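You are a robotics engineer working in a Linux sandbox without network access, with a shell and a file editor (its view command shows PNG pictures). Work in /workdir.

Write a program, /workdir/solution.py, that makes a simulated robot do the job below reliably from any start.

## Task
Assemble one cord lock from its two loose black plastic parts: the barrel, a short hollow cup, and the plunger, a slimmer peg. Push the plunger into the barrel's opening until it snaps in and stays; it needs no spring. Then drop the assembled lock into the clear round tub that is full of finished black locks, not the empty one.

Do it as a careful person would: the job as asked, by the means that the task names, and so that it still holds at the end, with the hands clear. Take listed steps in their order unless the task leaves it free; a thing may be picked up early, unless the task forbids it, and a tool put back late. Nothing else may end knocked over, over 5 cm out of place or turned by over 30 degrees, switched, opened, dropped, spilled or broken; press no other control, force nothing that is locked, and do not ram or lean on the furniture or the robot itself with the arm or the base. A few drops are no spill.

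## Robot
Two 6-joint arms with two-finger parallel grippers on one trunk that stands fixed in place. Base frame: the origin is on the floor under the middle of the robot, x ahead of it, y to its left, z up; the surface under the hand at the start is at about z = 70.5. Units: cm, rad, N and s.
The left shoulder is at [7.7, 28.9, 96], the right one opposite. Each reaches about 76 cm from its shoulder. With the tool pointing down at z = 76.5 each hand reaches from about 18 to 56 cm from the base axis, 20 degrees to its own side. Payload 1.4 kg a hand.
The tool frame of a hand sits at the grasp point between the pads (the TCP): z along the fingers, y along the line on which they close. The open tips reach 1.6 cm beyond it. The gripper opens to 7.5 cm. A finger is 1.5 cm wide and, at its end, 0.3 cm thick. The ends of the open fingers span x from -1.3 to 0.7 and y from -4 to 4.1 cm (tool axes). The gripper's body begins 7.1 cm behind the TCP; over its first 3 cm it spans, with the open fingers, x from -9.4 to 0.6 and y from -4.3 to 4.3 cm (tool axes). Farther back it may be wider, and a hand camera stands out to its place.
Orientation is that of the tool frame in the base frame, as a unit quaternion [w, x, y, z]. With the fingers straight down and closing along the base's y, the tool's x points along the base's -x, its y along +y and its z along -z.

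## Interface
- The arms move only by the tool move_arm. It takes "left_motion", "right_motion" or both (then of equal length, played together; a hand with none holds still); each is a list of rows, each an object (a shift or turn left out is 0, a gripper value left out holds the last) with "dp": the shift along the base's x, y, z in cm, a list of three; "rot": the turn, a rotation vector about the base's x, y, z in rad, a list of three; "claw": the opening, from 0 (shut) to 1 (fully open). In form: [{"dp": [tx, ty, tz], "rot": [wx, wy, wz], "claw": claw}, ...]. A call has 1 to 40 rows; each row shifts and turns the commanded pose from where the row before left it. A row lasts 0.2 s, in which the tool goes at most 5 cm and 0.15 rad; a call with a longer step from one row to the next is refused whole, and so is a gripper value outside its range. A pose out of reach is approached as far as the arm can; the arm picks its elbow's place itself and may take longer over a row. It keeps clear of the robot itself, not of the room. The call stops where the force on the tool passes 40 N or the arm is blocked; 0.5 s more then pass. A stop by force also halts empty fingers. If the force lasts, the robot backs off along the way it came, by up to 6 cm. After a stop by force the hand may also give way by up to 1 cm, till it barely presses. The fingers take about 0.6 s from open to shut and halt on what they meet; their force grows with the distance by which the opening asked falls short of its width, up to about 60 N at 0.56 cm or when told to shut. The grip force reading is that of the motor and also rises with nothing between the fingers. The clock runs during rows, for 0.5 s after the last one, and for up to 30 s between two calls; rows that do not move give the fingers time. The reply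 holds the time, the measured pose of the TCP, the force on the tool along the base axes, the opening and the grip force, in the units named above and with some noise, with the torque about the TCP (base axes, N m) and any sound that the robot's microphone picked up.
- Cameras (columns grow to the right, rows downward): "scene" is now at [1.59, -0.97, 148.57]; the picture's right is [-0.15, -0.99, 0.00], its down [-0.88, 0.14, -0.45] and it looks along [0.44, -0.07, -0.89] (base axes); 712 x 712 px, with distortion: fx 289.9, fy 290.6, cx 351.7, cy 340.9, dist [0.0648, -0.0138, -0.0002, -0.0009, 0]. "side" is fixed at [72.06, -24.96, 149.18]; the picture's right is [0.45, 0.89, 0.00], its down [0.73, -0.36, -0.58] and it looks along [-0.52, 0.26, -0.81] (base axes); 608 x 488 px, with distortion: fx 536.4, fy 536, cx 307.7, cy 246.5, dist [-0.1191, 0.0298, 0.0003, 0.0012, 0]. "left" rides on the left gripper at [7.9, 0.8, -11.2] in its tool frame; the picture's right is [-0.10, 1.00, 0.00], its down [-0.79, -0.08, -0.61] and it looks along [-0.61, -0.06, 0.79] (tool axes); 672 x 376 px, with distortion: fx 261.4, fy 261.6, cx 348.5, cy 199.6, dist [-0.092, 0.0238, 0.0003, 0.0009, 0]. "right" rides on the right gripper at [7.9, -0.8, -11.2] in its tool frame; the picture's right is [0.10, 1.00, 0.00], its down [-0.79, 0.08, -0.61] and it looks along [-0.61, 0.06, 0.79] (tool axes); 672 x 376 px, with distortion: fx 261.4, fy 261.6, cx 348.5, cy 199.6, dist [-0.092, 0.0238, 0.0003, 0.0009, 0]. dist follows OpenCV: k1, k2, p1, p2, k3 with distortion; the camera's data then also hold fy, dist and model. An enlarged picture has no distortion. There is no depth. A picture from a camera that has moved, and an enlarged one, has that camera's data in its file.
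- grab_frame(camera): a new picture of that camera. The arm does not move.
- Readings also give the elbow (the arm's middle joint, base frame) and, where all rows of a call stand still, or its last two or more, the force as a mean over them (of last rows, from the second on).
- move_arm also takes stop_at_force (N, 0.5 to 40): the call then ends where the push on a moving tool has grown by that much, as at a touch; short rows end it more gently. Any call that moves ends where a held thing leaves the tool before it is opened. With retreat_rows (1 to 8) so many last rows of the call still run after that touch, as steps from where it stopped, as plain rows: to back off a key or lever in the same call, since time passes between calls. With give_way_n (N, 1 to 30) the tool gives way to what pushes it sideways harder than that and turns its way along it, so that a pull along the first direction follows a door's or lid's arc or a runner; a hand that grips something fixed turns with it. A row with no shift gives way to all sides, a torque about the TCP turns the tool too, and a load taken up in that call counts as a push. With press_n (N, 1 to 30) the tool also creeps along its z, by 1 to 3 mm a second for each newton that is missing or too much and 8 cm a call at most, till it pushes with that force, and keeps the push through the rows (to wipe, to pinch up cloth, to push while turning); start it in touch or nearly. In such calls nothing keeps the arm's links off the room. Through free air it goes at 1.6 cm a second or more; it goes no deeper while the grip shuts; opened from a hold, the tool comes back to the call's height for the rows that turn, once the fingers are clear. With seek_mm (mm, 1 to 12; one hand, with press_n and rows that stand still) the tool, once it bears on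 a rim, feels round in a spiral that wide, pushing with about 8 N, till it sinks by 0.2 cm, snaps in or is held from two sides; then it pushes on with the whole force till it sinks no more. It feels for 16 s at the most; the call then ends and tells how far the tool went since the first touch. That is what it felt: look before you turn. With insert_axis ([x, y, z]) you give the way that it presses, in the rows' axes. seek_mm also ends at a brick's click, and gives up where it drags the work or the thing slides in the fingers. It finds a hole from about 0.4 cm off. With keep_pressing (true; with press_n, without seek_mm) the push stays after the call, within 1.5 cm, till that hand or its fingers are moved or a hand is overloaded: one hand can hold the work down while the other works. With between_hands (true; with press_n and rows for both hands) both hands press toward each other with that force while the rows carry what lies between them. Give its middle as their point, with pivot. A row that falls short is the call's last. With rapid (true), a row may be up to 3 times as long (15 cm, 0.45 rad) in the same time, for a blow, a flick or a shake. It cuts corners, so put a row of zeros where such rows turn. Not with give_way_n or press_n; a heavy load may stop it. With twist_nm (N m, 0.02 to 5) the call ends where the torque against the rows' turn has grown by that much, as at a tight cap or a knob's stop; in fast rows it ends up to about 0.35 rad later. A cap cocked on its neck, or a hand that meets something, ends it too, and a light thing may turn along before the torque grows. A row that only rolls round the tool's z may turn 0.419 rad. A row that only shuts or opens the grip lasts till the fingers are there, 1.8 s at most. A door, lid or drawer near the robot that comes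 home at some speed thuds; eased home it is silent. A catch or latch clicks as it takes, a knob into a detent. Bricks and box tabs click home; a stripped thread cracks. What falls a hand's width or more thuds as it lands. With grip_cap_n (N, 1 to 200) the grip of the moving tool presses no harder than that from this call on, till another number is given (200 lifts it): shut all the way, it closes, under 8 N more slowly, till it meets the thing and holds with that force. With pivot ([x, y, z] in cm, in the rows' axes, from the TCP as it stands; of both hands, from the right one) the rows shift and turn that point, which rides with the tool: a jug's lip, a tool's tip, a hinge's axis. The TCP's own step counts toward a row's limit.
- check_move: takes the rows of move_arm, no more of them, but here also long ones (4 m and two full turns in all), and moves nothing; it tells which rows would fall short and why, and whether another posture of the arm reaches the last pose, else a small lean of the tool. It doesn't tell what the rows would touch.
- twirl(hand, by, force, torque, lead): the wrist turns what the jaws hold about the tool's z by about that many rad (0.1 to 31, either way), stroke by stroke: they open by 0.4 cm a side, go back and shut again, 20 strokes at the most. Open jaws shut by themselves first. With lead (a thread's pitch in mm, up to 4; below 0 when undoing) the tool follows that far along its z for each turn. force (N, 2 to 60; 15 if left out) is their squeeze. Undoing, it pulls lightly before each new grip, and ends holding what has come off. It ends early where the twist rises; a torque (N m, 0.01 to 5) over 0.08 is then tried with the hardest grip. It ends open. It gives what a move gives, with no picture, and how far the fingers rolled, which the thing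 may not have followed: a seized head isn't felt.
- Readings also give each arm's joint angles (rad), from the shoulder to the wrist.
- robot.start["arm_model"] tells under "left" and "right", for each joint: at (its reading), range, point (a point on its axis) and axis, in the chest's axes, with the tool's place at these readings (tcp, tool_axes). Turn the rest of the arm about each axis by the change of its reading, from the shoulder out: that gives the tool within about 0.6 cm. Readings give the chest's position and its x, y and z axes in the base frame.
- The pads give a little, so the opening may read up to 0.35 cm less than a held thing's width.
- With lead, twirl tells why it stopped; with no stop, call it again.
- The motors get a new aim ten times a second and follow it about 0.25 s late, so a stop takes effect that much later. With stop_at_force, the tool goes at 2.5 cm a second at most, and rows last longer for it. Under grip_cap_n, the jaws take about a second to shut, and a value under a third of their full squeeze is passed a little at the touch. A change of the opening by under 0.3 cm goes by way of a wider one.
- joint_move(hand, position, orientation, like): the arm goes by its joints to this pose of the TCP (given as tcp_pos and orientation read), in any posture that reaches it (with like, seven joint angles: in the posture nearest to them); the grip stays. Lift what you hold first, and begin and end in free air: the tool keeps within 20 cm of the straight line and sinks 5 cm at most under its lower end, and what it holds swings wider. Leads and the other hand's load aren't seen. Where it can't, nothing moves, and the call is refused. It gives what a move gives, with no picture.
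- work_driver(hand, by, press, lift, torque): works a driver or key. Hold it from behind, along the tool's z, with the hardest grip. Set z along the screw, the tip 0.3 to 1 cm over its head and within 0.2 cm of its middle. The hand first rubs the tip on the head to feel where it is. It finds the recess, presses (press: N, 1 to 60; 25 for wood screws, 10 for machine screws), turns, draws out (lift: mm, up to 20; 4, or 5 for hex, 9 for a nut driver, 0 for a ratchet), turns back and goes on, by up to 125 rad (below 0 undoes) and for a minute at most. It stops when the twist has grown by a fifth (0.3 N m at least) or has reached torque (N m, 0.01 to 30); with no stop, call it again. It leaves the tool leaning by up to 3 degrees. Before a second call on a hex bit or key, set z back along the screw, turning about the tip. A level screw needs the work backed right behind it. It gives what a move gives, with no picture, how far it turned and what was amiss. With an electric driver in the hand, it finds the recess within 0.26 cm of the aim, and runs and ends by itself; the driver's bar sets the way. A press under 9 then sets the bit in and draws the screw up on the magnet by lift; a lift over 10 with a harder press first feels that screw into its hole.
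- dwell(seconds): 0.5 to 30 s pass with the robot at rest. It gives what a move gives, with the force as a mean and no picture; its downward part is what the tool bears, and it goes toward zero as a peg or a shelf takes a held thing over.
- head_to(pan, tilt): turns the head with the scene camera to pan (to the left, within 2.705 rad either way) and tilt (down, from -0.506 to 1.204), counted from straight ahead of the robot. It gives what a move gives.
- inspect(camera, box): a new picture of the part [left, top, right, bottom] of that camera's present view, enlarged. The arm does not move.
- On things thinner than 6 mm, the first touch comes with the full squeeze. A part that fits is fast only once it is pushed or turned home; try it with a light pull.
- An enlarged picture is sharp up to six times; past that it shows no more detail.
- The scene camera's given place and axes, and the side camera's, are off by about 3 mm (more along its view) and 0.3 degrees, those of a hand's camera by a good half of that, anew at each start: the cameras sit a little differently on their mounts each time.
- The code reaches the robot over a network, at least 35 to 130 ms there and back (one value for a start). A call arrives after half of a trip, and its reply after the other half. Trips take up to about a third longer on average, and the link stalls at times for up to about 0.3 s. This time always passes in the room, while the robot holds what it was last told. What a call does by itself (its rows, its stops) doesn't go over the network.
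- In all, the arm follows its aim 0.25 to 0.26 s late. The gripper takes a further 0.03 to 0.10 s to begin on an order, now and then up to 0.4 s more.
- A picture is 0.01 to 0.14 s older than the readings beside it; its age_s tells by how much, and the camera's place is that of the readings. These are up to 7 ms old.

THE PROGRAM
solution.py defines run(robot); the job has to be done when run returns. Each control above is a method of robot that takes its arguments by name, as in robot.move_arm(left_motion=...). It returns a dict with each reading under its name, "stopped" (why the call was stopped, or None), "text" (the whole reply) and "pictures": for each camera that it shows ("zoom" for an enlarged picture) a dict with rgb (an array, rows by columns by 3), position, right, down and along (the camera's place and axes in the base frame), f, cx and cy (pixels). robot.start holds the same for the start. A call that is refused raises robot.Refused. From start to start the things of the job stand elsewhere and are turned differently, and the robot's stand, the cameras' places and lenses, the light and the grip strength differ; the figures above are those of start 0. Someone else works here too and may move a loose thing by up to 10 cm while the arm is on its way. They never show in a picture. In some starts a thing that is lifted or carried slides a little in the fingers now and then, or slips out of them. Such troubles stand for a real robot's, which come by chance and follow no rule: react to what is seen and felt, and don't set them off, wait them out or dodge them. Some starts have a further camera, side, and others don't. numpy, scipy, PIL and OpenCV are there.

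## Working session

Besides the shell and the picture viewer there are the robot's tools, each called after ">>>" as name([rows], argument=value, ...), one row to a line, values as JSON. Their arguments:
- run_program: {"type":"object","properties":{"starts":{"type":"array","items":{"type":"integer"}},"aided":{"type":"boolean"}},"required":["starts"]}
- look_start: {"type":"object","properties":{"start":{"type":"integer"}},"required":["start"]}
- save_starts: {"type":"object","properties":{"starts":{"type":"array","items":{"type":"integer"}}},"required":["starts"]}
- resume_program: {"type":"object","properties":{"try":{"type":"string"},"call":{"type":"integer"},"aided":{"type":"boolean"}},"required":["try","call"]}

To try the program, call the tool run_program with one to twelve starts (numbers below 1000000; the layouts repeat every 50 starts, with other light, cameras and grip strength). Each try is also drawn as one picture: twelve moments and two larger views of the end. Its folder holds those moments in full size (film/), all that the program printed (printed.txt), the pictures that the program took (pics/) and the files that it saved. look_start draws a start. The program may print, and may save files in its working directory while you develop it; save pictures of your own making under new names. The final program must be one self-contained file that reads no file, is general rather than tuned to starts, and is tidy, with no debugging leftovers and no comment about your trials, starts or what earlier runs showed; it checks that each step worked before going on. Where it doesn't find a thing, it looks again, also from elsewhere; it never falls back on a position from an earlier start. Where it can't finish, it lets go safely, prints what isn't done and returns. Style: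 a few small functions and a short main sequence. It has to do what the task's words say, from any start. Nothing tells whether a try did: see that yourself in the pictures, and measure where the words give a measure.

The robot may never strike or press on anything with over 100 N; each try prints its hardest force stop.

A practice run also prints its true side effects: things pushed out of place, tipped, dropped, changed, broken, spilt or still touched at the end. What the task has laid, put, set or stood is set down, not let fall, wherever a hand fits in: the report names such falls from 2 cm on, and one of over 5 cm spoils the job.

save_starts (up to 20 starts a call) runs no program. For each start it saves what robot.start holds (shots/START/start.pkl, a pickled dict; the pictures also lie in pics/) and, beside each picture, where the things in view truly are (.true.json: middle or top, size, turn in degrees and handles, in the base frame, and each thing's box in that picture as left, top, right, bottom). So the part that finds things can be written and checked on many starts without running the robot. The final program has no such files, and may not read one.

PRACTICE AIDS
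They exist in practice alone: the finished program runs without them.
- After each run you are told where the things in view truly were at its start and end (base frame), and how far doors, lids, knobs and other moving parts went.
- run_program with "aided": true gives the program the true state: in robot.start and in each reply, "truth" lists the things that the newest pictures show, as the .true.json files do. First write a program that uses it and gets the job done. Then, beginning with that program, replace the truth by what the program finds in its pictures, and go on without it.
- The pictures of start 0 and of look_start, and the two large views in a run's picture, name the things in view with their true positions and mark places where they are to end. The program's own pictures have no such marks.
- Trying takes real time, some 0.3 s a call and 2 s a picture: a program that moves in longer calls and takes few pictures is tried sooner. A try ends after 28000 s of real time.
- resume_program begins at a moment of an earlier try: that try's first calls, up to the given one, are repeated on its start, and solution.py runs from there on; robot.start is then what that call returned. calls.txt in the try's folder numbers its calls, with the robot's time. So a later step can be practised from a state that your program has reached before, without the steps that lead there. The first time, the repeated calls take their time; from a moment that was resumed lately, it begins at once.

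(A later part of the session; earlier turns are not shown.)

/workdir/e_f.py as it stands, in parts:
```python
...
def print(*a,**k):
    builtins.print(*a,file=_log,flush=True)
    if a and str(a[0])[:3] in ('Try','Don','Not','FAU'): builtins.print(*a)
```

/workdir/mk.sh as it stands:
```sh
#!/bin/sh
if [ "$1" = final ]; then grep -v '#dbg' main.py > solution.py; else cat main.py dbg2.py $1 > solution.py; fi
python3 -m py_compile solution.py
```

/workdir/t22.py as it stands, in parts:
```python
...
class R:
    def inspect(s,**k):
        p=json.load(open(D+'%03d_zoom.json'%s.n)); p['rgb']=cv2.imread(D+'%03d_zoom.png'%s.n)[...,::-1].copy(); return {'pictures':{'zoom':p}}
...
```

>>> run_program(starts=[8000,8001,8002,8003,8004,8005,8006,8007,8008,8009,8010,8011])

```text
start 8000: the program ran to its end; ended at 107 s after 70 calls; force stops 0; side effects: none; picture: runs/083_start8000/film.png
truly, at the start (base frame, cm): lock barrel middle [37.7, 8.3, 71.2], turned -54.0 degrees; tub of cord locks middle [35.5, -17.6, 73.8], turned -137.0 degrees; lock plunger middle [54.5, 0.0, 71.2], turned -90.0 degrees; bag of springs middle [35.4, -40.2, 71.7]; empty clear tub middle [56.2, -15.5, 73.8], turned -90.0 degrees
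truly, at the end (base frame, cm): lock barrel middle [33.4, -13.9, 74.9], turned -141.0 degrees; tub of cord locks middle [35.5, -17.6, 73.8], turned -137.0 degrees; bag of springs middle [35.4, -40.2, 71.7]; tally count key middle [40.6, -62.7, 72.6], slid to -0.0 (shut 0.0, open 0.2); tally counter middle [42.0, -63.5, 71.5], turned -90.0 degrees; kitchen scale tare button middle [56.9, -39.0, 72.4], slid to -0.0 (shut 0.0, open 0.2); lock plunger middle [32.9, -13.2, 74.8], turned -128.0 degrees
truly, parts that move: tally count key slides from 0 (shut) to 2 (open) mm: -0 at the start, -0 to -0 on the way, -0 at the end; tally reset key slides from 0 (shut) to 2 (open) mm: -0 at the start, -0 to -0 on the way, -0 at the end; kitchen scale tare button slides from 0 (shut) to 2 (open) mm: -0 at the start, -0 to -0 on the way, -0 at the end; lock spring coils slides from 0 (shut) to 7 (open) mm: 0 at the start, 0 to 0 on the way, 0 at the end
Done: the lock is in the tub of finished locks.

start 8001: the program ran to its end; ended at 126 s after 102 calls; force stops 0; side effects: none; picture: runs/083_start8001/film.png
truly, at the start (base frame, cm): lock barrel middle [66.6, 3.7, 71.2], turned 132.0 degrees; tub of cord locks middle [41.3, -19.6, 73.8], turned -46.0 degrees; bag of springs middle [45.4, -45.2, 71.7]; lock plunger middle [64.5, -5.0, 71.2], turned -90.0 degrees; empty clear tub middle [66.2, -20.5, 73.8], turned -90.0 degrees
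truly, at the end (base frame, cm): lock barrel middle [39.5, -15.0, 74.7], turned -84.0 degrees; tub of cord locks middle [41.3, -19.6, 73.8], turned -46.0 degrees; bag of springs middle [45.4, -45.2, 71.7]; tally count key middle [50.6, -67.7, 72.6], slid to -0.0 (shut 0.0, open 0.2); tally counter middle [52.0, -68.5, 71.5], turned -90.0 degrees
truly, parts that move: tally count key slides from 0 (shut) to 2 (open) mm: -0 at the start, -0 to -0 on the way, -0 at the end; tally reset key slides from 0 (shut) to 2 (open) mm: -0 at the start, -0 to -0 on the way, -0 at the end; kitchen scale tare button slides from 0 (shut) to 2 (open) mm: -0 at the start, -0 to -0 on the way, -0 at the end; lock spring coils slides from 0 (shut) to 7 (open) mm: 0 at the start, 0 to 0 on the way, 0 at the end
Done: the lock is in the tub of finished locks.

start 8002: the program ran to its end; ended at 111 s after 78 calls; force stops 0; side effects: none; picture: runs/083_start8002/film.png
truly, at the start (base frame, cm): lock barrel middle [43.3, 19.8, 71.2], turned -150.0 degrees; tub of cord locks middle [40.0, -8.5, 73.8], turned -97.0 degrees; bag of springs middle [45.4, -35.2, 71.7]; empty clear tub middle [66.2, -10.5, 73.8], turned -90.0 degrees; lock plunger middle [64.5, 5.0, 71.2], turned -90.0 degrees
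truly, at the end (base frame, cm): lock barrel middle [36.0, -7.0, 75.0], turned 72.0 degrees; tub of cord locks middle [40.0, -8.5, 73.8], turned -97.0 degrees; bag of springs middle [45.4, -35.2, 71.7]; tally count key middle [50.6, -57.7, 72.6], slid to -0.0 (shut 0.0, open 0.2); tally counter middle [52.0, -58.5, 71.5], turned -90.0 degrees
truly, parts that move: tally count key slides from 0 (shut) to 2 (open) mm: -0 at the start, -0 to -0 on the way, -0 at the end; tally reset key slides from 0 (shut) to 2 (open) mm: -0 at the start, -0 to -0 on the way, -0 at the end; kitchen scale tare button slides from 0 (shut) to 2 (open) mm: -0 at the start, -0 to -0 on the way, -0 at the end; lock spring coils slides from 0 (shut) to 7 (open) mm: 0 at the start, 0 to 0 on the way, 0 at the end
Done: the lock is in the tub of finished locks.

start 8003: the program ran to its end; ended at 111 s after 83 calls; force stops 0; side effects: none; picture: runs/083_start8003/film.png
truly, at the start (base frame, cm): lock barrel middle [58.0, 4.7, 71.2], turned 105.0 degrees; tub of cord locks middle [47.7, -18.1, 73.8], turned 145.0 degrees; bag of springs middle [45.4, -40.2, 71.7]
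truly, at the end (base frame, cm): lock barrel middle [44.1, -16.6, 74.5], turned 81.0 degrees; tub of cord locks middle [47.7, -18.1, 73.8], turned 145.0 degrees; bag of springs middle [45.4, -40.2, 71.7]; tally count key middle [50.6, -62.7, 72.6], slid to -0.0 (shut 0.0, open 0.2); tally counter middle [52.0, -63.5, 71.5], turned -90.0 degrees
truly, parts that move: tally count key slides from 0 (shut) to 2 (open) mm: -0 at the start, -0 to -0 on the way, -0 at the end; kitchen scale tare button slides from 0 (shut) to 2 (open) mm: -0 at the start, -0 to -0 on the way, -0 at the end; lock spring coils slides from 0 (shut) to 7 (open) mm: 0 at the start, 0 to 0 on the way, 0 at the end
Done: the lock is in the tub of finished locks.

start 8004: the program ran to its end; ended at 115 s after 94 calls; force stops 0; side effects: none; picture: runs/083_start8004/film.png
truly, at the start (base frame, cm): lock barrel middle [36.3, 8.5, 71.2], turned -168.0 degrees; tub of cord locks middle [31.3, -12.5, 73.8], turned -119.0 degrees; empty clear tub middle [56.2, -15.5, 73.8], turned -90.0 degrees; bag of springs middle [35.4, -40.2, 71.7]; lock plunger middle [54.5, 0.0, 71.2], turned -90.0 degrees; kitchen scale tare button middle [56.9, -39.0, 72.4], slid to -0.0 (shut 0.0, open 0.2)
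truly, at the end (base frame, cm): lock barrel middle [31.4, -11.4, 75.4], turned 118.0 degrees; tub of cord locks middle [31.3, -12.5, 73.8], turned -119.0 degrees; bag of springs middle [35.4, -40.2, 71.7]; tally count key middle [40.6, -62.7, 72.6], slid to -0.0 (shut 0.0, open 0.2); tally counter middle [42.0, -63.5, 71.5], turned -90.0 degrees; kitchen scale tare button middle [56.9, -39.0, 72.4], slid to -0.0 (shut 0.0, open 0.2)
truly, parts that move: kitchen scale tare button slides from 0 (shut) to 2 (open) mm: -0 at the start, -0 to -0 on the way, -0 at the end; tally count key slides from 0 (shut) to 2 (open) mm: -0 at the start, -0 to -0 on the way, -0 at the end; tally reset key slides from 0 (shut) to 2 (open) mm: -0 at the start, -0 to -0 on the way, -0 at the end; lock spring coils slides from 0 (shut) to 7 (open) mm: 0 at the start, 0 to 0 on the way, 0 at the end
Done: the lock is in the tub of finished locks.

start 8005: the program ran to its end; ended at 113 s after 85 calls; force stops 0; side effects: none; picture: runs/083_start8005/film.png
truly, at the start (base frame, cm): lock barrel middle [47.0, 4.2, 71.2], turned -146.0 degrees; tub of cord locks middle [31.4, -17.3, 73.8], turned 167.0 degrees; empty clear tub middle [56.2, -20.5, 73.8], turned -90.0 degrees; lock plunger middle [54.5, -5.0, 71.2], turned -90.0 degrees; bag of springs middle [35.4, -45.2, 71.7]
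truly, at the end (base frame, cm): lock barrel middle [28.8, -15.6, 74.9], turned 127.0 degrees; tub of cord locks middle [31.4, -17.3, 73.8], turned 167.0 degrees; bag of springs middle [35.4, -45.2, 71.7]; tally count key middle [40.6, -67.7, 72.6], slid to -0.0 (shut 0.0, open 0.2); tally counter middle [42.0, -68.5, 71.5], turned -90.0 degrees; lock plunger middle [28.1, -16.0, 75.0], turned -106.0 degrees; kitchen scale tare button middle [56.9, -44.0, 72.4], slid to -0.0 (shut 0.0, open 0.2)
truly, parts that move: tally count key slides from 0 (shut) to 2 (open) mm: -0 at the start, -0 to -0 on the way, -0 at the end; kitchen scale tare button slides from 0 (shut) to 2 (open) mm: -0 at the start, -0 to -0 on the way, -0 at the end; lock spring coils slides from 0 (shut) to 7 (open) mm: 0 at the start, 0 to 0 on the way, 0 at the end
Done: the lock is in the tub of finished locks.

start 8006: the program ran to its end; ended at 139 s after 90 calls; force stops 0; side effects: none; picture: runs/083_start8006/film.png
truly, at the start (base frame, cm): lock barrel middle [52.2, 9.8, 71.2], turned 107.0 degrees; tub of cord locks middle [45.5, -18.9, 73.8], turned 124.0 degrees; lock plunger middle [64.5, 0.0, 71.2], turned -90.0 degrees
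truly, at the end (base frame, cm): lock barrel middle [42.9, -15.8, 74.0], turned 68.0 degrees; tub of cord locks middle [45.4, -18.8, 73.8], turned 124.0 degrees; bag of springs middle [45.4, -40.2, 71.7]; tally count key middle [50.6, -62.7, 72.6], slid to -0.0 (shut 0.0, open 0.2); tally counter middle [52.0, -63.5, 71.5], turned -90.0 degrees
truly, parts that move: tally count key slides from 0 (shut) to 2 (open) mm: -0 at the start, -0 to -0 on the way, -0 at the end; tally reset key slides from 0 (shut) to 2 (open) mm: -0 at the start, -0 to -0 on the way, -0 at the end; kitchen scale tare button slides from 0 (shut) to 2 (open) mm: -0 at the start, -0 to -0 on the way, -0 at the end; lock spring coils slides from 0 (shut) to 7 (open) mm: 0 at the start, 0 to 0 on the way, 0 at the end
Trying again: the arm stopped: stopped in row 2 (left hand): the arm was blocked (hand on something outside); the commanded pose is now the measured one.
Done: the lock is in the tub of finished locks.

start 8007: the program ran to its end; ended at 105 s after 72 calls; force stops 0; side effects: none; picture: runs/083_start8007/film.png
truly, at the start (base frame, cm): lock barrel middle [46.5, 16.9, 71.2], turned -141.0 degrees; tub of cord locks middle [38.7, -21.6, 73.8], turned 93.0 degrees; bag of springs middle [40.4, -45.2, 71.7]; empty clear tub middle [61.2, -20.5, 73.8], turned -90.0 degrees; lock plunger middle [59.5, -5.0, 71.2], turned -90.0 degrees; kitchen scale tare button middle [61.9, -44.0, 72.4], slid to -0.0 (shut 0.0, open 0.2)
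truly, at the end (base frame, cm): lock barrel middle [38.1, -17.7, 74.0], turned 104.0 degrees; tub of cord locks middle [38.7, -21.6, 73.8], turned 93.0 degrees; bag of springs middle [40.4, -45.2, 71.7]; tally count key middle [45.6, -67.7, 72.6], slid to -0.0 (shut 0.0, open 0.2); tally counter middle [47.0, -68.5, 71.5], turned -90.0 degrees; lock plunger middle [38.0, -17.5, 74.8], turned 168.0 degrees
truly, parts that move: kitchen scale tare button slides from 0 (shut) to 2 (open) mm: -0 at the start, -0 to -0 on the way, -0 at the end; tally count key slides from 0 (shut) to 2 (open) mm: -0 at the start, -0 to -0 on the way, -0 at the end; tally reset key slides from 0 (shut) to 2 (open) mm: -0 at the start, -0 to -0 on the way, -0 at the end; lock spring coils slides from 0 (shut) to 7 (open) mm: 0 at the start, 0 to 0 on the way, 0 at the end
Done: the lock is in the tub of finished locks.

start 8008: the program ran to its end; ended at 105 s after 73 calls; force stops 0; side effects: none; picture: runs/083_start8008/film.png
truly, at the start (base frame, cm): lock barrel middle [55.1, 14.3, 71.2], turned -124.0 degrees; tub of cord locks middle [39.1, -15.5, 73.8], turned -92.0 degrees; bag of springs middle [45.4, -40.2, 71.7]
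truly, at the end (base frame, cm): lock barrel middle [38.3, -12.1, 75.2], turned 143.0 degrees; tub of cord locks middle [39.1, -15.5, 73.8], turned -92.0 degrees; bag of springs middle [45.4, -40.2, 71.7]; tally count key middle [50.6, -62.7, 72.6], slid to -0.0 (shut 0.0, open 0.2); tally counter middle [52.0, -63.5, 71.5], turned -90.0 degrees
truly, parts that move: tally count key slides from 0 (shut) to 2 (open) mm: -0 at the start, -0 to -0 on the way, -0 at the end; tally reset key slides from 0 (shut) to 2 (open) mm: -0 at the start, -0 to -0 on the way, -0 at the end; lock spring coils slides from 0 (shut) to 7 (open) mm: 0 at the start, 0 to 0 on the way, 0 at the end; kitchen scale tare button slides from 0 (shut) to 2 (open) mm: -0 at the start, -0 to -0 on the way, -0 at the end
Done: the lock is in the tub of finished locks.

start 8009: the program ran to its end; ended at 105 s after 79 calls; force stops 0; side effects: none; picture: runs/083_start8009/film.png
truly, at the start (base frame, cm): lock barrel middle [36.0, 9.6, 71.2], turned -129.0 degrees; tub of cord locks middle [38.6, -12.1, 73.8], turned 90.0 degrees; bag of springs middle [40.4, -45.2, 71.7]; empty clear tub middle [61.2, -20.5, 73.8], turned -90.0 degrees; lock plunger middle [59.5, -5.0, 71.2], turned -90.0 degrees; kitchen scale tare button middle [61.9, -44.0, 72.4], slid to -0.0 (shut 0.0, open 0.2)
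truly, at the end (base frame, cm): lock barrel middle [35.6, -9.3, 74.3], turned -100.0 degrees; tub of cord locks middle [38.6, -12.1, 73.8], turned 90.0 degrees; bag of springs middle [40.4, -45.2, 71.7]; tally count key middle [45.6, -67.7, 72.6], slid to -0.0 (shut 0.0, open 0.2); tally counter middle [47.0, -68.5, 71.5], turned -90.0 degrees
truly, parts that move: kitchen scale tare button slides from 0 (shut) to 2 (open) mm: -0 at the start, -0 to -0 on the way, -0 at the end; tally count key slides from 0 (shut) to 2 (open) mm: -0 at the start, -0 to -0 on the way, -0 at the end; tally reset key slides from 0 (shut) to 2 (open) mm: -0 at the start, -0 to -0 on the way, -0 at the end; lock spring coils slides from 0 (shut) to 7 (open) mm: 0 at the start, 0 to 0 on the way, 0 at the end
Done: the lock is in the tub of finished locks.

start 8010: the program ran to its end; ended at 111 s after 83 calls; force stops 0; side effects: none; picture: runs/083_start8010/film.png
truly, at the start (base frame, cm): lock barrel middle [46.5, 2.6, 71.2], turned -172.0 degrees; tub of cord locks middle [37.2, -10.6, 73.8], turned -151.0 degrees; lock plunger middle [54.5, 0.0, 71.2], turned -90.0 degrees; empty clear tub middle [56.2, -15.5, 73.8], turned -90.0 degrees; bag of springs middle [35.4, -40.2, 71.7]
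truly, at the end (base frame, cm): lock barrel middle [36.1, -6.3, 74.6], turned 114.0 degrees; tub of cord locks middle [37.2, -10.6, 73.8], turned -151.0 degrees; bag of springs middle [35.4, -40.2, 71.7]; tally count key middle [40.6, -62.7, 72.6], slid to -0.0 (shut 0.0, open 0.2); tally counter middle [42.0, -63.5, 71.5], turned -90.0 degrees
truly, parts that move: tally count key slides from 0 (shut) to 2 (open) mm: -0 at the start, -0 to -0 on the way, -0 at the end; tally reset key slides from 0 (shut) to 2 (open) mm: -0 at the start, -0 to -0 on the way, -0 at the end; kitchen scale tare button slides from 0 (shut) to 2 (open) mm: -0 at the start, -0 to -0 on the way, -0 at the end; lock spring coils slides from 0 (shut) to 7 (open) mm: 0 at the start, 0 to 0 on the way, 0 at the end
Done: the lock is in the tub of finished locks.

start 8011: the program ran to its end; ended at 101 s after 66 calls; force stops 0; side effects: none; picture: runs/083_start8011/film.png
truly, at the start (base frame, cm): lock barrel middle [51.2, 7.7, 71.2], turned 156.0 degrees; tub of cord locks middle [37.9, -16.4, 73.8], turned 19.0 degrees; bag of springs middle [40.4, -40.2, 71.7]; empty clear tub middle [61.2, -15.5, 73.8], turned -90.0 degrees; lock plunger middle [59.5, 0.0, 71.2], turned -90.0 degrees; kitchen scale tare button middle [61.9, -39.0, 72.4], slid to -0.0 (shut 0.0, open 0.2)
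truly, at the end (base frame, cm): lock barrel middle [36.9, -14.9, 75.2], turned 78.0 degrees; tub of cord locks middle [37.9, -16.4, 73.8], turned 19.0 degrees; bag of springs middle [40.4, -40.2, 71.7]; tally count key middle [45.6, -62.7, 72.6], slid to -0.0 (shut 0.0, open 0.2); tally counter middle [47.0, -63.5, 71.5], turned -90.0 degrees
truly, parts that move: kitchen scale tare button slides from 0 (shut) to 2 (open) mm: -0 at the start, -0 to -0 on the way, -0 at the end; tally count key slides from 0 (shut) to 2 (open) mm: -0 at the start, -0 to -0 on the way, -0 at the end; tally reset key slides from 0 (shut) to 2 (open) mm: -0 at the start, -0 to -0 on the way, -0 at the end; lock spring coils slides from 0 (shut) to 7 (open) mm: 0 at the start, 0 to 0 on the way, 0 at the end
Done: the lock is in the tub of finished locks.
```

```bash
cd /workdir && tail -28 runs/083_start8006/calls.txt | cut -c1-220; ls runs/083_start8006/film runs/083_start8006/pics | tr '\n' ' '
```

```text
63 73.5 s move_arm
64 74.4 s move_arm
65 75.4 s move_arm
66 76.9 s move_arm
67 78.5 s move_arm
68 82.0 s move_arm
69 82.1 s grab_frame
70 82.2 s inspect
71 82.4 s inspect
72 88.9 s move_arm
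73 88.9 s inspect
74 90.3 s move_arm
75 91.9 s move_arm
76 93.7 s move_arm
77 95.7 s move_arm
78 98.1 s move_arm
79 105.3 s move_arm
80 105.3 s grab_frame
81 105.4 s inspect
82 121.0 s dwell
83 121.1 s grab_frame
84 121.2 s inspect
85 136.8 s dwell
86 136.8 s grab_frame
87 136.9 s inspect
88 139.3 s move_arm
89 139.4 s grab_frame
90 139.4 s inspect
runs/083_start8006/film: 00_0s.png 01_11s.png 02_29s.png 03_42s.png 04_53s.png 05_64s.png 06_82s.png 07_89s.png 08_105s.png 09_121s.png 10_137s.png 11_139s.png  runs/083_start8006/pics: 000_left.json 000_left.png 000_right.json 000_right.png 000_scene.json 000_scene.png 000_side.json 000_side.png 005_zoom.json 005_zoom.png 007_scene.json 007_scene.png 008_zoom.json 008_zoom.png 011_zoom.json 011_zoom.png 014_zoom.json 014_zoom.png 017_zoom.json 017_zoom.png 022_zoom.json 022_zoom.png 025_zoom.json 025_zoom.png 026_zoom.json 026_zoom.png 029_zoom.json 029_zoom.png 033_zoom.json 033_zoom.png 038_zoom.json 038_zoom.png 040_zoom.json 040_zoom.png 043_zoom.json 043_zoom.png 045_zoom.json 045_zoom.png 047_zoom.json 047_zoom.png 053_zoom.json 053_zoom.png 055_zoom.json 055_zoom.png 067_zoom.json 067_zoom.png 082_scene.json 082_scene.png 083_zoom.json 083_zoom.png 084_zoom.json 084_zoom.png 087_zoom.json 087_zoom.png 096_scene.json 096_scene.png 097_zoom.json 097_zoom.png 100_scene.json 100_scene.png 101_zoom.json 101_zoom.png 104_scene.json 104_scene.png 105_zoom.json 105_zoom.png 107_scene.json 107_scene.png 108_zoom.json 108_zoom.png 
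```

View /workdir/runs/083_start8006/film.png

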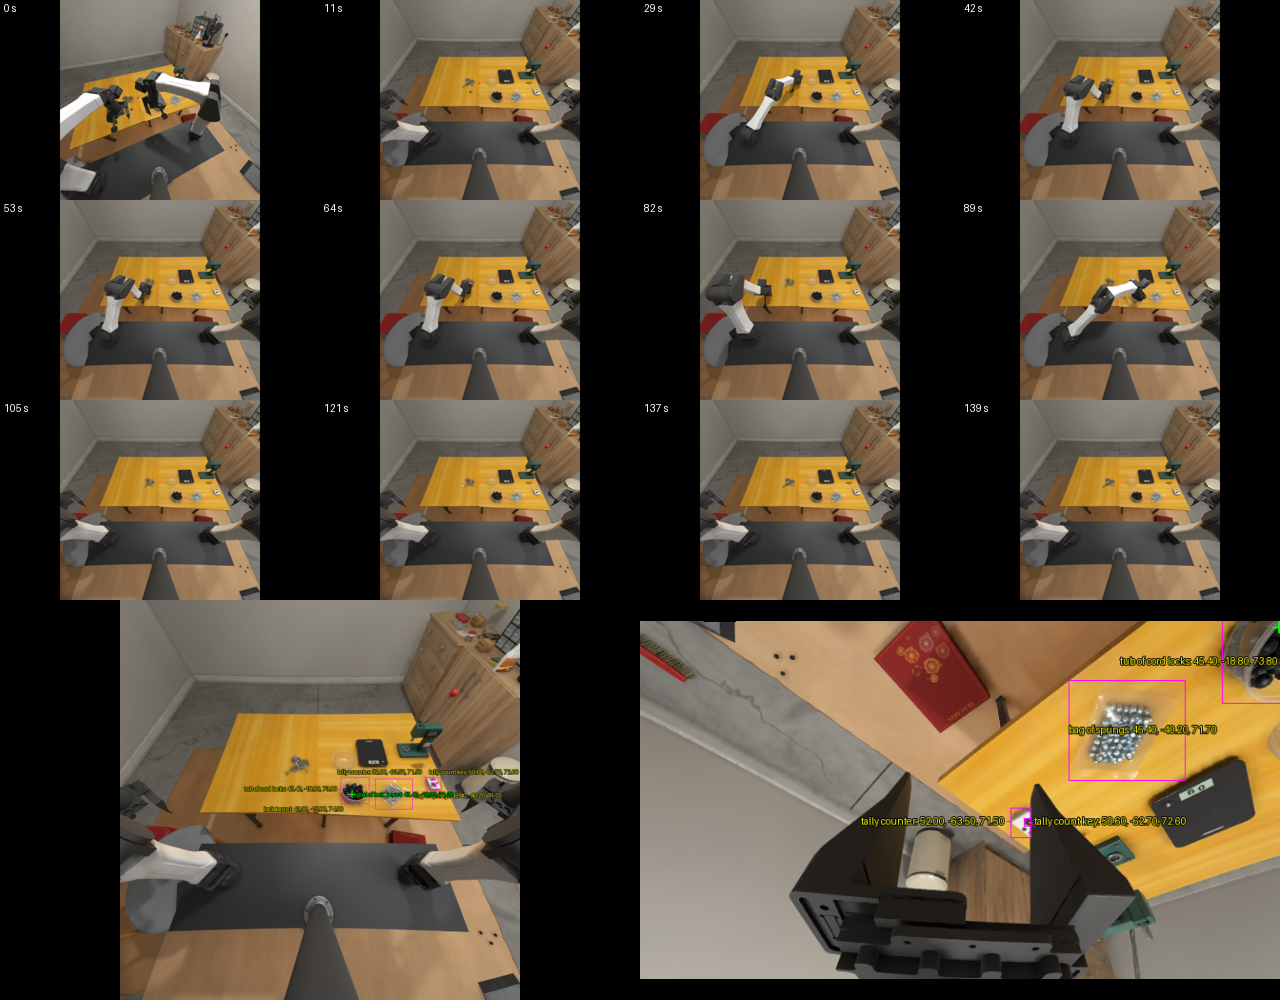

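```bash
cd /workdir && cp solution.py final_v2.py && ./mk.sh
```

```text
(no output)
```

>>> run_program(starts=[8006], aided=true)

```text
start 8006: the program ran to its end; ended at 141 s after 102 calls; force stops 0; side effects: none; picture: runs/084_start8006/film.png
truly, at the start (base frame, cm): lock barrel middle [52.2, 9.8, 71.2], turned 107.0 degrees; tub of cord locks middle [45.5, -18.9, 73.8], turned 124.0 degrees; lock plunger middle [64.5, 0.0, 71.2], turned -90.0 degrees
truly, at the end (base frame, cm): lock barrel middle [41.7, -17.2, 74.5], turned 134.0 degrees; tub of cord locks middle [45.5, -18.9, 73.8], turned 124.0 degrees; bag of springs middle [45.4, -40.2, 71.7]; tally count key middle [50.6, -62.7, 72.6], slid to -0.0 (shut 0.0, open 0.2); tally counter middle [52.0, -63.5, 71.5], turned -90.0 degrees
truly, parts that move: tally count key slides from 0 (shut) to 2 (open) mm: -0 at the start, -0 to -0 on the way, -0 at the end; tally reset key slides from 0 (shut) to 2 (open) mm: -0 at the start, -0 to -0 on the way, -0 at the end; kitchen scale tare button slides from 0 (shut) to 2 (open) mm: -0 at the start, -0 to -0 on the way, -0 at the end; lock spring coils slides from 0 (shut) to 7 (open) mm: 0 at the start, 0 to 0 on the way, 0 at the end
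Settle 0.97
Settle 0.12
Done: the lock is in the tub of finished locks.
```

```bash
cd /workdir && sed -n 44,68p runs/083_start8006/calls.txt | tr '\n' ';'; cat > solution.py <<'EOF'
def run(robot):
    print("\n".join(l for l in robot.start["text"].splitlines() if not l.startswith(("right","chest","head")))[:900])
    robot.inspect(camera="left", box=[260,90,440,200])
EOF
```

```text
44 52.9 s move_arm;45 52.9 s inspect;46 56.4 s move_arm;47 56.4 s inspect;48 57.4 s move_arm;49 58.4 s move_arm;50 59.4 s move_arm;51 60.4 s move_arm;52 61.4 s move_arm;53 62.3 s move_arm;54 63.3 s move_arm;55 64.3 s move_arm;56 66.5 s move_arm;57 66.5 s inspect;58 68.6 s move_arm;59 69.5 s move_arm;60 70.5 s move_arm;61 71.5 s move_arm;62 72.5 s move_arm;63 73.5 s move_arm;64 74.4 s move_arm;65 75.4 s move_arm;66 76.9 s move_arm;67 78.5 s move_arm;68 82.0 s move_arm;
```

>>> resume_program(try="083_start8006", call=66)

```text
start 8006: the program ran to its end; ended at 77 s after 1 calls; force stops 0; side effects: plunger is still touched; picture: runs/085_start8006/film.png
truly, at the start (base frame, cm): lock barrel middle [52.2, 9.8, 71.2], turned 107.0 degrees; tub of cord locks middle [45.5, -18.9, 73.8], turned 124.0 degrees; lock plunger middle [64.5, 0.0, 71.2], turned -90.0 degrees
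truly, at the end (base frame, cm): lock barrel middle [52.3, 9.8, 71.2], turned 110.0 degrees; tub of cord locks middle [45.5, -18.9, 73.8], turned 124.0 degrees; lock plunger middle [52.3, 9.8, 71.9], turned -89.0 degrees; lock spring middle [52.2, 15.3, 70.7], turned 110.0 degrees; lock spring coils middle [52.7, 15.4, 70.7], slid to 0.0 (shut 0.0, open 0.7); lock spring coils middle [60.4, 8.6, 70.7], slid to 0.0 (shut 0.0, open 0.7); lock spring coils middle [60.6, 10.6, 70.7], slid to 0.0 (shut 0.0, open 0.7); lock spring middle [60.6, 10.1, 70.7], turned -178.0 degrees; lock spring middle [60.1, 6.7, 70.7], turned 43.0 degrees; lock spring middle [60.9, 8.5, 70.7], turned -99.0 degrees; lock spring coils middle [60.9, 7.6, 70.7], slid to 0.0 (shut 0.0, open 0.7); lock spring middle [61.1, 7.2, 70.7], turned -160.0 degrees; lock spring middle [62.0, 6.7, 70.7], turned -16.0 degrees; lock spring coils middle [62.6, 8.4, 70.7], slid to 0.0 (shut 0.0, open 0.7); lock spring coils middle [62.6, 7.5, 70.7], slid to 0.0 (shut 0.0, open 0.7); lock spring middle [62.7, 7.0, 70.7], turned -171.0 degrees
truly, parts that move: tally count key slides from 0 (shut) to 2 (open) mm: -0 at the start, -0 to -0 on the way, -0 at the end; tally reset key slides from 0 (shut) to 2 (open) mm: -0 at the start, -0 to -0 on the way, -0 at the end; kitchen scale tare button slides from 0 (shut) to 2 (open) mm: -0 at the start, -0 to -0 on the way, -0 at the end; lock spring coils slides from 0 (shut) to 7 (open) mm: 0 at the start, 0 to 0 on the way, 0 at the end
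time_s: 76.9
left_tcp_pos: [52.2, 10.19, 72.72]
left_orientation: [0.385, 0.189, 0.9, -0.081]
left_wrist_force: [1.0, -0.5, -0.4]
left_moment: [-0.08, -0.12, 0.03]
left_gripper_width: 0.94
left_grip_force: 50.0
left_joint angles: [0.403, 0.85, 0.0, 1.939, -0.456, 1.564, -0.007]
left_elbow: [26.1, 21.4, 113.39]
left joints allow a turn about the tool's z of: [2.094, -2.094]
heard: snap
stops so far: 1
stopped in row 2 (left hand): the arm was blocked (hand on something outside); the commanded pose is now the measured one
```

>>> resume_program(try="083_start8006", call=65)

```text
start 8006: the program ran to its end; ended at 76 s after 1 calls; force stops 0; side effects: barrel is still touched; plunger is still touched; picture: runs/086_start8006/film.png
truly, at the start (base frame, cm): lock barrel middle [52.2, 9.8, 71.2], turned 107.0 degrees; tub of cord locks middle [45.5, -18.9, 73.8], turned 124.0 degrees; lock plunger middle [64.5, 0.0, 71.2], turned -90.0 degrees
truly, at the end (base frame, cm): lock barrel middle [52.1, 10.0, 71.3], turned 106.0 degrees; tub of cord locks middle [45.5, -18.9, 73.8], turned 124.0 degrees; lock plunger middle [52.1, 9.9, 71.7], turned -89.0 degrees; lock spring middle [52.2, 15.3, 70.7], turned 110.0 degrees; lock spring coils middle [52.7, 15.4, 70.7], slid to 0.0 (shut 0.0, open 0.7); lock spring coils middle [60.4, 8.6, 70.7], slid to 0.0 (shut 0.0, open 0.7); lock spring coils middle [60.6, 10.6, 70.7], slid to 0.0 (shut 0.0, open 0.7); lock spring middle [60.6, 10.1, 70.7], turned -178.0 degrees; lock spring middle [60.9, 8.5, 70.7], turned -99.0 degrees; lock spring coils middle [60.4, 6.3, 70.7], slid to 0.0 (shut 0.0, open 0.7); lock spring coils middle [60.9, 7.6, 70.7], slid to 0.0 (shut 0.0, open 0.7);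 lock spring middle [61.1, 7.2, 70.7], turned -160.0 degrees; lock spring coils middle [61.9, 6.2, 70.7], slid to 0.0 (shut 0.0, open 0.7); lock spring coils middle [62.6, 8.4, 70.7], slid to 0.0 (shut 0.0, open 0.7); lock spring coils middle [62.6, 7.5, 70.7], slid to 0.0 (shut 0.0, open 0.7); lock spring middle [62.7, 7.0, 70.7], turned -171.0 degrees
truly, parts that move: tally count key slides from 0 (shut) to 2 (open) mm: -0 at the start, -0 to -0 on the way, -0 at the end; tally reset key slides from 0 (shut) to 2 (open) mm: -0 at the start, -0 to -0 on the way, -0 at the end; kitchen scale tare button slides from 0 (shut) to 2 (open) mm: -0 at the start, -0 to -0 on the way, -0 at the end; lock spring coils slides from 0 (shut) to 7 (open) mm: 0 at the start, 0 to 0 on the way, 0 at the end
time_s: 75.4
left_tcp_pos: [51.65, 10.43, 72.3]
left_orientation: [0.371, 0.191, 0.905, -0.077]
left_wrist_force: [0.9, -0.4, 9.7]
left_moment: [-0.04, -0.16, 0.01]
left_gripper_width: 0.94
left_grip_force: 50.0
left_joint angles: [0.403, 0.85, 0.0, 1.939, -0.428, 1.564, -0.009]
left_elbow: [26.1, 21.4, 113.39]
left joints allow a turn about the tool's z of: [2.094, -2.094]
```

```bash
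cd /workdir && ./mk.sh final && cmp solution.py final_v2.py
```

```text
(no output)
```

>>> run_program(starts=[8014,8016,8018,8020,8022,8023,8024,8025,8027,8029,8030,8032])

```text
start 8014: the program ran to its end; ended at 110 s after 80 calls; force stops 0; side effects: none; picture: runs/087_start8014/film.png
truly, at the start (base frame, cm): lock barrel middle [55.9, 10.3, 71.2], turned -125.0 degrees; tub of cord locks middle [36.8, -11.6, 73.8], turned 121.0 degrees; bag of springs middle [35.4, -35.2, 71.7]; empty clear tub middle [56.2, -10.5, 73.8], turned -90.0 degrees; lock plunger middle [54.5, 5.0, 71.2], turned -90.0 degrees; kitchen scale tare button middle [56.9, -34.0, 72.4], slid to -0.0 (shut 0.0, open 0.2)
truly, at the end (base frame, cm): lock barrel middle [34.2, -8.4, 74.5], turned 36.0 degrees; tub of cord locks middle [36.8, -11.6, 73.8], turned 121.0 degrees; tally count key middle [40.6, -57.7, 72.6], slid to -0.0 (shut 0.0, open 0.2); bag of springs middle [35.4, -35.2, 71.7]; tally counter middle [42.0, -58.5, 71.5], turned -90.0 degrees
truly, parts that move: kitchen scale tare button slides from 0 (shut) to 2 (open) mm: -0 at the start, -0 to -0 on the way, -0 at the end; tally count key slides from 0 (shut) to 2 (open) mm: -0 at the start, -0 to -0 on the way, -0 at the end; tally reset key slides from 0 (shut) to 2 (open) mm: -0 at the start, -0 to -0 on the way, -0 at the end; press counter reset key slides from 0 (shut) to 2 (open) mm: -0 at the start, -0 to -0 on the way, -0 at the end; lock spring coils slides from 0 (shut) to 7 (open) mm: 0 at the start, 0 to 0 on the way, 0 at the end
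Done: the lock is in the tub of finished locks.

start 8016: the program ran to its end; ended at 129 s after 83 calls; force stops 0; side effects: none; picture: runs/087_start8016/film.png
truly, at the start (base frame, cm): lock barrel middle [44.7, -7.4, 71.2], turned 24.0 degrees; tub of cord locks middle [40.6, -25.1, 73.8], turned 32.0 degrees; bag of springs middle [40.4, -45.2, 71.7]; empty clear tub middle [61.2, -20.5, 73.8], turned -90.0 degrees; lock plunger middle [59.5, -5.0, 71.2], turned -90.0 degrees; kitchen scale tare button middle [61.9, -44.0, 72.4], slid to -0.0 (shut 0.0, open 0.2)
truly, at the end (base frame, cm): lock barrel middle [40.2, -20.4, 73.6], turned -99.0 degrees; tub of cord locks middle [40.6, -25.1, 73.8], turned 32.0 degrees; bag of springs middle [40.4, -45.2, 71.7]; tally count key middle [45.6, -67.7, 72.6], slid to -0.0 (shut 0.0, open 0.2); tally counter middle [47.0, -68.5, 71.5], turned -90.0 degrees; lock plunger middle [40.8, -20.1, 74.0], turned 119.0 degrees
truly, parts that move: kitchen scale tare button slides from 0 (shut) to 2 (open) mm: -0 at the start, -0 to -0 on the way, -0 at the end; tally count key slides from 0 (shut) to 2 (open) mm: -0 at the start, -0 to -0 on the way, -0 at the end; tally reset key slides from 0 (shut) to 2 (open) mm: -0 at the start, -0 to -0 on the way, -0 at the end; lock spring coils slides from 0 (shut) to 7 (open) mm: 0 at the start, 0 to 0 on the way, 0 at the end
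Done: the lock is in the tub of finished locks.

start 8018: the program ran to its end; ended at 109 s after 77 calls; force stops 0; side effects: none; picture: runs/087_start8018/film.png
truly, at the start (base frame, cm): lock barrel middle [50.8, 5.6, 71.2], turned -117.0 degrees; tub of cord locks middle [45.9, -10.3, 73.8], turned 131.0 degrees; bag of springs middle [45.4, -35.2, 71.7]; lock plunger middle [64.5, 5.0, 71.2], turned -90.0 degrees; empty clear tub middle [66.2, -10.5, 73.8], turned -90.0 degrees
truly, at the end (base frame, cm): lock barrel middle [43.2, -6.2, 74.5], turned -43.0 degrees; tub of cord locks middle [45.9, -10.3, 73.8], turned 131.0 degrees; bag of springs middle [45.4, -35.2, 71.7]; tally count key middle [50.6, -57.7, 72.6], slid to -0.0 (shut 0.0, open 0.2); tally counter middle [52.0, -58.5, 71.5], turned -90.0 degrees
truly, parts that move: tally count key slides from 0 (shut) to 2 (open) mm: -0 at the start, -0 to -0 on the way, -0 at the end; tally reset key slides from 0 (shut) to 2 (open) mm: -0 at the start, -0 to -0 on the way, -0 at the end; lock spring coils slides from 0 (shut) to 7 (open) mm: 0 at the start, 0 to 0 on the way, 0 at the end; kitchen scale tare button slides from 0 (shut) to 2 (open) mm: -0 at the start, -0 to -0 on the way, -0 at the end
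Done: the lock is in the tub of finished locks.

start 8020: the program ran to its end; ended at 189 s after 149 calls; force stops 0; side effects: none; picture: runs/087_start8020/film.png
truly, at the start (base frame, cm): lock barrel middle [60.2, 8.4, 71.2], turned 85.0 degrees; tub of cord locks middle [39.1, -9.5, 73.8], turned 145.0 degrees; bag of springs middle [40.4, -40.2, 71.7]; empty clear tub middle [61.2, -15.5, 73.8], turned -90.0 degrees; lock plunger middle [59.5, 0.0, 71.2], turned -90.0 degrees
truly, at the end (base frame, cm): lock barrel middle [35.5, -7.6, 74.0], turned -1.0 degrees; tub of cord locks middle [39.1, -9.5, 73.8], turned 145.0 degrees; bag of springs middle [40.4, -40.2, 71.7]; tally count key middle [45.6, -62.7, 72.6], slid to -0.0 (shut 0.0, open 0.2); tally counter middle [47.0, -63.5, 71.5], turned -90.0 degrees
truly, parts that move: tally count key slides from 0 (shut) to 2 (open) mm: -0 at the start, -0 to -0 on the way, -0 at the end; tally reset key slides from 0 (shut) to 2 (open) mm: -0 at the start, -0 to -0 on the way, -0 at the end; kitchen scale tare button slides from 0 (shut) to 2 (open) mm: -0 at the start, -0 to -0 on the way, -0 at the end; lock spring coils slides from 0 (shut) to 7 (open) mm: 0 at the start, 0 to 0 on the way, 0 at the end
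Trying again: the barrel does not stand where it was.
Done: the lock is in the tub of finished locks.

start 8022: the program ran to its end; ended at 422 s after 307 calls; force stops 0; side effects: none; picture: runs/087_start8022/film.png
truly, at the start (base frame, cm): lock barrel middle [59.8, 0.0, 71.2], turned 129.0 degrees; tub of cord locks middle [38.0, -24.3, 73.8], turned 38.0 degrees; bag of springs middle [40.4, -45.2, 71.7]; empty clear tub middle [61.2, -20.5, 73.8], turned -90.0 degrees; lock plunger middle [59.5, -5.0, 71.2], turned -90.0 degrees
truly, at the end (base frame, cm): lock barrel middle [37.5, -19.9, 73.7], turned 35.0 degrees; tub of cord locks middle [38.0, -24.3, 73.8], turned 38.0 degrees; bag of springs middle [40.4, -45.2, 71.7]; tally count key middle [45.6, -67.7, 72.6], slid to -0.0 (shut 0.0, open 0.2); tally counter middle [47.0, -68.5, 71.5], turned -90.0 degrees; lock plunger middle [37.5, -19.4, 74.3], turned 85.0 degrees
truly, parts that move: tally count key slides from 0 (shut) to 2 (open) mm: -0 at the start, -0 to -0 on the way, -0 at the end; tally reset key slides from 0 (shut) to 2 (open) mm: -0 at the start, -0 to -0 on the way, -0 at the end; kitchen scale tare button slides from 0 (shut) to 2 (open) mm: -0 at the start, -0 to -0 on the way, -0 at the end; lock spring coils slides from 0 (shut) to 7 (open) mm: 0 at the start, 0 to 0 on the way, 0 at the end
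Trying again: the arm stopped: stopped in row 5 (left hand): the held thing left the tool; the commanded pose is now the measured one.
Trying again: the part has gone from under the fingers.
Trying again: the part has gone from under the fingers.
Trying again: the plunger has fallen over.
Trying again: the plunger has fallen over.
Trying again: the plunger has fallen over.
Done: the lock is in the tub of finished locks.

start 8023: the program ran to its end; ended at 116 s after 82 calls; force stops 0; side effects: none; picture: runs/087_start8023/film.png
truly, at the start (base frame, cm): lock barrel middle [51.6, 7.4, 71.2], turned -180.0 degrees; tub of cord locks middle [42.5, -14.5, 73.8], turned -143.0 degrees; empty clear tub middle [61.2, -20.5, 73.8], turned -90.0 degrees; lock plunger middle [59.5, -5.0, 71.2], turned -90.0 degrees; bag of springs middle [40.4, -45.2, 71.7]; kitchen scale tare button middle [61.9, -44.0, 72.4], slid to -0.0 (shut 0.0, open 0.2)
truly, at the end (base frame, cm): lock barrel middle [40.8, -13.6, 75.5], turned 71.0 degrees; tub of cord locks middle [42.5, -14.5, 73.8], turned -143.0 degrees; bag of springs middle [40.4, -45.2, 71.7]; tally count key middle [45.6, -67.7, 72.6], slid to -0.0 (shut 0.0, open 0.2); tally counter middle [47.0, -68.5, 71.5], turned -90.0 degrees
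truly, parts that move: kitchen scale tare button slides from 0 (shut) to 2 (open) mm: -0 at the start, -0 to -0 on the way, -0 at the end; tally count key slides from 0 (shut) to 2 (open) mm: -0 at the start, -0 to -0 on the way, -0 at the end; tally reset key slides from 0 (shut) to 2 (open) mm: -0 at the start, -0 to -0 on the way, -0 at the end; lock spring coils slides from 0 (shut) to 7 (open) mm: 0 at the start, 0 to 0 on the way, 0 at the end
Done: the lock is in the tub of finished locks.

start 8024: the program ran to its end; ended at 125 s after 99 calls; force stops 0; side effects: none; picture: runs/087_start8024/film.png
truly, at the start (base frame, cm): lock barrel middle [44.4, 19.3, 71.2], turned 159.0 degrees; tub of cord locks middle [42.6, -16.3, 73.8], turned -161.0 degrees; lock plunger middle [64.5, 0.0, 71.2], turned -90.0 degrees
truly, at the end (base frame, cm): lock barrel middle [42.1, -13.3, 74.9], turned 86.0 degrees; tub of cord locks middle [42.6, -16.3, 73.8], turned -161.0 degrees; bag of springs middle [45.4, -40.2, 71.7]; tally count key middle [50.6, -62.7, 72.6], slid to -0.0 (shut 0.0, open 0.2); tally counter middle [52.0, -63.5, 71.5], turned -90.0 degrees
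truly, parts that move: tally count key slides from 0 (shut) to 2 (open) mm: -0 at the start, -0 to -0 on the way, -0 at the end; tally reset key slides from 0 (shut) to 2 (open) mm: -0 at the start, -0 to -0 on the way, -0 at the end; lock spring coils slides from 0 (shut) to 7 (open) mm: 0 at the start, 0 to 0 on the way, 0 at the end; kitchen scale tare button slides from 0 (shut) to 2 (open) mm: -0 at the start, -0 to -0 on the way, -0 at the end
Done: the lock is in the tub of finished locks.

start 8025: the program ran to its end; ended at 137 s after 100 calls; force stops 0; side effects: none; picture: runs/087_start8025/film.png
truly, at the start (base frame, cm): lock barrel middle [61.2, 9.1, 71.2], turned 29.0 degrees; tub of cord locks middle [38.1, -11.5, 73.8], turned 91.0 degrees; empty clear tub middle [61.2, -20.5, 73.8], turned -90.0 degrees; lock plunger middle [59.5, -5.0, 71.2], turned -90.0 degrees; bag of springs middle [40.4, -45.2, 71.7]
truly, at the end (base frame, cm): lock barrel middle [37.6, -7.5, 74.1], turned 28.0 degrees; tub of cord locks middle [38.1, -11.5, 73.8], turned 91.0 degrees; bag of springs middle [40.4, -45.2, 71.7]; tally count key middle [45.6, -67.7, 72.6], slid to -0.0 (shut 0.0, open 0.2); tally counter middle [47.0, -68.5, 71.5], turned -90.0 degrees
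truly, parts that move: tally count key slides from 0 (shut) to 2 (open) mm: -0 at the start, -0 to -0 on the way, -0 at the end; tally reset key slides from 0 (shut) to 2 (open) mm: -0 at the start, -0 to -0 on the way, -0 at the end; kitchen scale tare button slides from 0 (shut) to 2 (open) mm: -0 at the start, -0 to -0 on the way, -0 at the end; lock spring coils slides from 0 (shut) to 7 (open) mm: 0 at the start, 0 to 0 on the way, 0 at the end
Done: the lock is in the tub of finished locks.

start 8027: the program ran to its end; ended at 117 s after 85 calls; force stops 0; side effects: none; picture: runs/087_start8027/film.png
truly, at the start (base frame, cm): lock barrel middle [55.4, 1.5, 71.2], turned -158.0 degrees; tub of cord locks middle [42.8, -10.9, 73.8], turned -116.0 degrees; bag of springs middle [45.4, -40.2, 71.7]; empty clear tub middle [66.2, -15.5, 73.8], turned -90.0 degrees
truly, at the end (base frame, cm): lock barrel middle [40.9, -6.2, 75.1], turned -160.0 degrees; tub of cord locks middle [42.8, -10.9, 73.8], turned -116.0 degrees; bag of springs middle [45.4, -40.2, 71.7]; tally count key middle [50.6, -62.7, 72.6], slid to -0.0 (shut 0.0, open 0.2); tally counter middle [52.0, -63.5, 71.5], turned -90.0 degrees
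truly, parts that move: tally count key slides from 0 (shut) to 2 (open) mm: -0 at the start, -0 to -0 on the way, -0 at the end; tally reset key slides from 0 (shut) to 2 (open) mm: -0 at the start, -0 to -0 on the way, -0 at the end; kitchen scale tare button slides from 0 (shut) to 2 (open) mm: -0 at the start, -0 to -0 on the way, -0 at the end; lock spring coils slides from 0 (shut) to 7 (open) mm: 0 at the start, 0 to 0 on the way, 0 at the end
Done: the lock is in the tub of finished locks.

start 8029: the program ran to its end; ended at 134 s after 103 calls; force stops 0; side effects: none; picture: runs/087_start8029/film.png
truly, at the start (base frame, cm): lock barrel middle [44.0, 4.3, 71.2], turned -108.0 degrees; tub of cord locks middle [38.8, -17.1, 73.8], turned -161.0 degrees; bag of springs middle [35.4, -40.2, 71.7]; empty clear tub middle [56.2, -15.5, 73.8], turned -90.0 degrees; kitchen scale tare button middle [56.9, -39.0, 72.4], slid to -0.0 (shut 0.0, open 0.2); lock plunger middle [54.5, 0.0, 71.2], turned -90.0 degrees; kitchen scale middle [65.5, -33.5, 71.4], turned -90.0 degrees
truly, at the end (base frame, cm): lock barrel middle [38.5, -12.7, 74.8], turned -155.0 degrees; tub of cord locks middle [38.8, -17.1, 73.8], turned -161.0 degrees; bag of springs middle [35.4, -40.2, 71.7]; tally count key middle [40.6, -62.7, 72.6], slid to -0.0 (shut 0.0, open 0.2); tally counter middle [42.0, -63.5, 71.5], turned -90.0 degrees
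truly, parts that move: kitchen scale tare button slides from 0 (shut) to 2 (open) mm: -0 at the start, -0 to -0 on the way, -0 at the end; tally count key slides from 0 (shut) to 2 (open) mm: -0 at the start, -0 to -0 on the way, -0 at the end; tally reset key slides from 0 (shut) to 2 (open) mm: -0 at the start, -0 to -0 on the way, -0 at the end; lock spring coils slides from 0 (shut) to 7 (open) mm: 0 at the start, 0 to 0 on the way, 0 at the end
Done: the lock is in the tub of finished locks.

start 8030: the program ran to its end; ended at 96 s after 63 calls; force stops 0; side effects: none; picture: runs/087_start8030/film.png
truly, at the start (base frame, cm): lock barrel middle [47.1, 4.1, 71.2], turned -146.0 degrees; tub of cord locks middle [40.4, -10.7, 73.8], turned 70.0 degrees; bag of springs middle [40.4, -35.2, 71.7]; empty clear tub middle [61.2, -10.5, 73.8], turned -90.0 degrees; lock plunger middle [59.5, 5.0, 71.2], turned -90.0 degrees; kitchen scale tare button middle [61.9, -34.0, 72.4], slid to -0.0 (shut 0.0, open 0.2)
truly, at the end (base frame, cm): lock barrel middle [38.2, -7.2, 74.0], turned -139.0 degrees; tub of cord locks middle [40.4, -10.7, 73.8], turned 70.0 degrees; tally count key middle [45.6, -57.7, 72.6], slid to -0.0 (shut 0.0, open 0.2); bag of springs middle [40.4, -35.2, 71.7]; tally counter middle [47.0, -58.5, 71.5], turned -90.0 degrees
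truly, parts that move: kitchen scale tare button slides from 0 (shut) to 2 (open) mm: -0 at the start, -0 to -0 on the way, -0 at the end; tally count key slides from 0 (shut) to 2 (open) mm: -0 at the start, -0 to -0 on the way, -0 at the end; tally reset key slides from 0 (shut) to 2 (open) mm: -0 at the start, -0 to -0 on the way, -0 at the end; lock spring coils slides from 0 (shut) to 7 (open) mm: 0 at the start, 0 to 0 on the way, 0 at the end
Done: the lock is in the tub of finished locks.

start 8032: the program ran to its end; ended at 146 s after 108 calls; force stops 0; side effects: none; picture: runs/087_start8032/film.png
truly, at the start (base frame, cm): lock barrel middle [53.3, 5.0, 71.2], turned 107.0 degrees; tub of cord locks middle [43.9, -20.0, 73.8], turned 62.0 degrees; bag of springs middle [40.4, -40.2, 71.7]; empty clear tub middle [61.2, -15.5, 73.8], turned -90.0 degrees; lock plunger middle [59.5, 0.0, 71.2], turned -90.0 degrees; kitchen scale tare button middle [61.9, -39.0, 72.4], slid to -0.0 (shut 0.0, open 0.2)
truly, at the end (base frame, cm): lock barrel middle [45.1, -16.4, 74.1], turned 17.0 degrees; tub of cord locks middle [43.9, -20.0, 73.8], turned 62.0 degrees; bag of springs middle [40.4, -40.2, 71.7]; tally count key middle [45.6, -62.7, 72.6], slid to -0.0 (shut 0.0, open 0.2); tally counter middle [47.0, -63.5, 71.5], turned -90.0 degrees
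truly, parts that move: kitchen scale tare button slides from 0 (shut) to 2 (open) mm: -0 at the start, -0 to -0 on the way, -0 at the end; tally count key slides from 0 (shut) to 2 (open) mm: -0 at the start, -0 to -0 on the way, -0 at the end; tally reset key slides from 0 (shut) to 2 (open) mm: -0 at the start, -0 to -0 on the way, -0 at the end; lock spring coils slides from 0 (shut) to 7 (open) mm: 0 at the start, 0 to 0 on the way, 0 at the end
Done: the lock is in the tub of finished locks.
```

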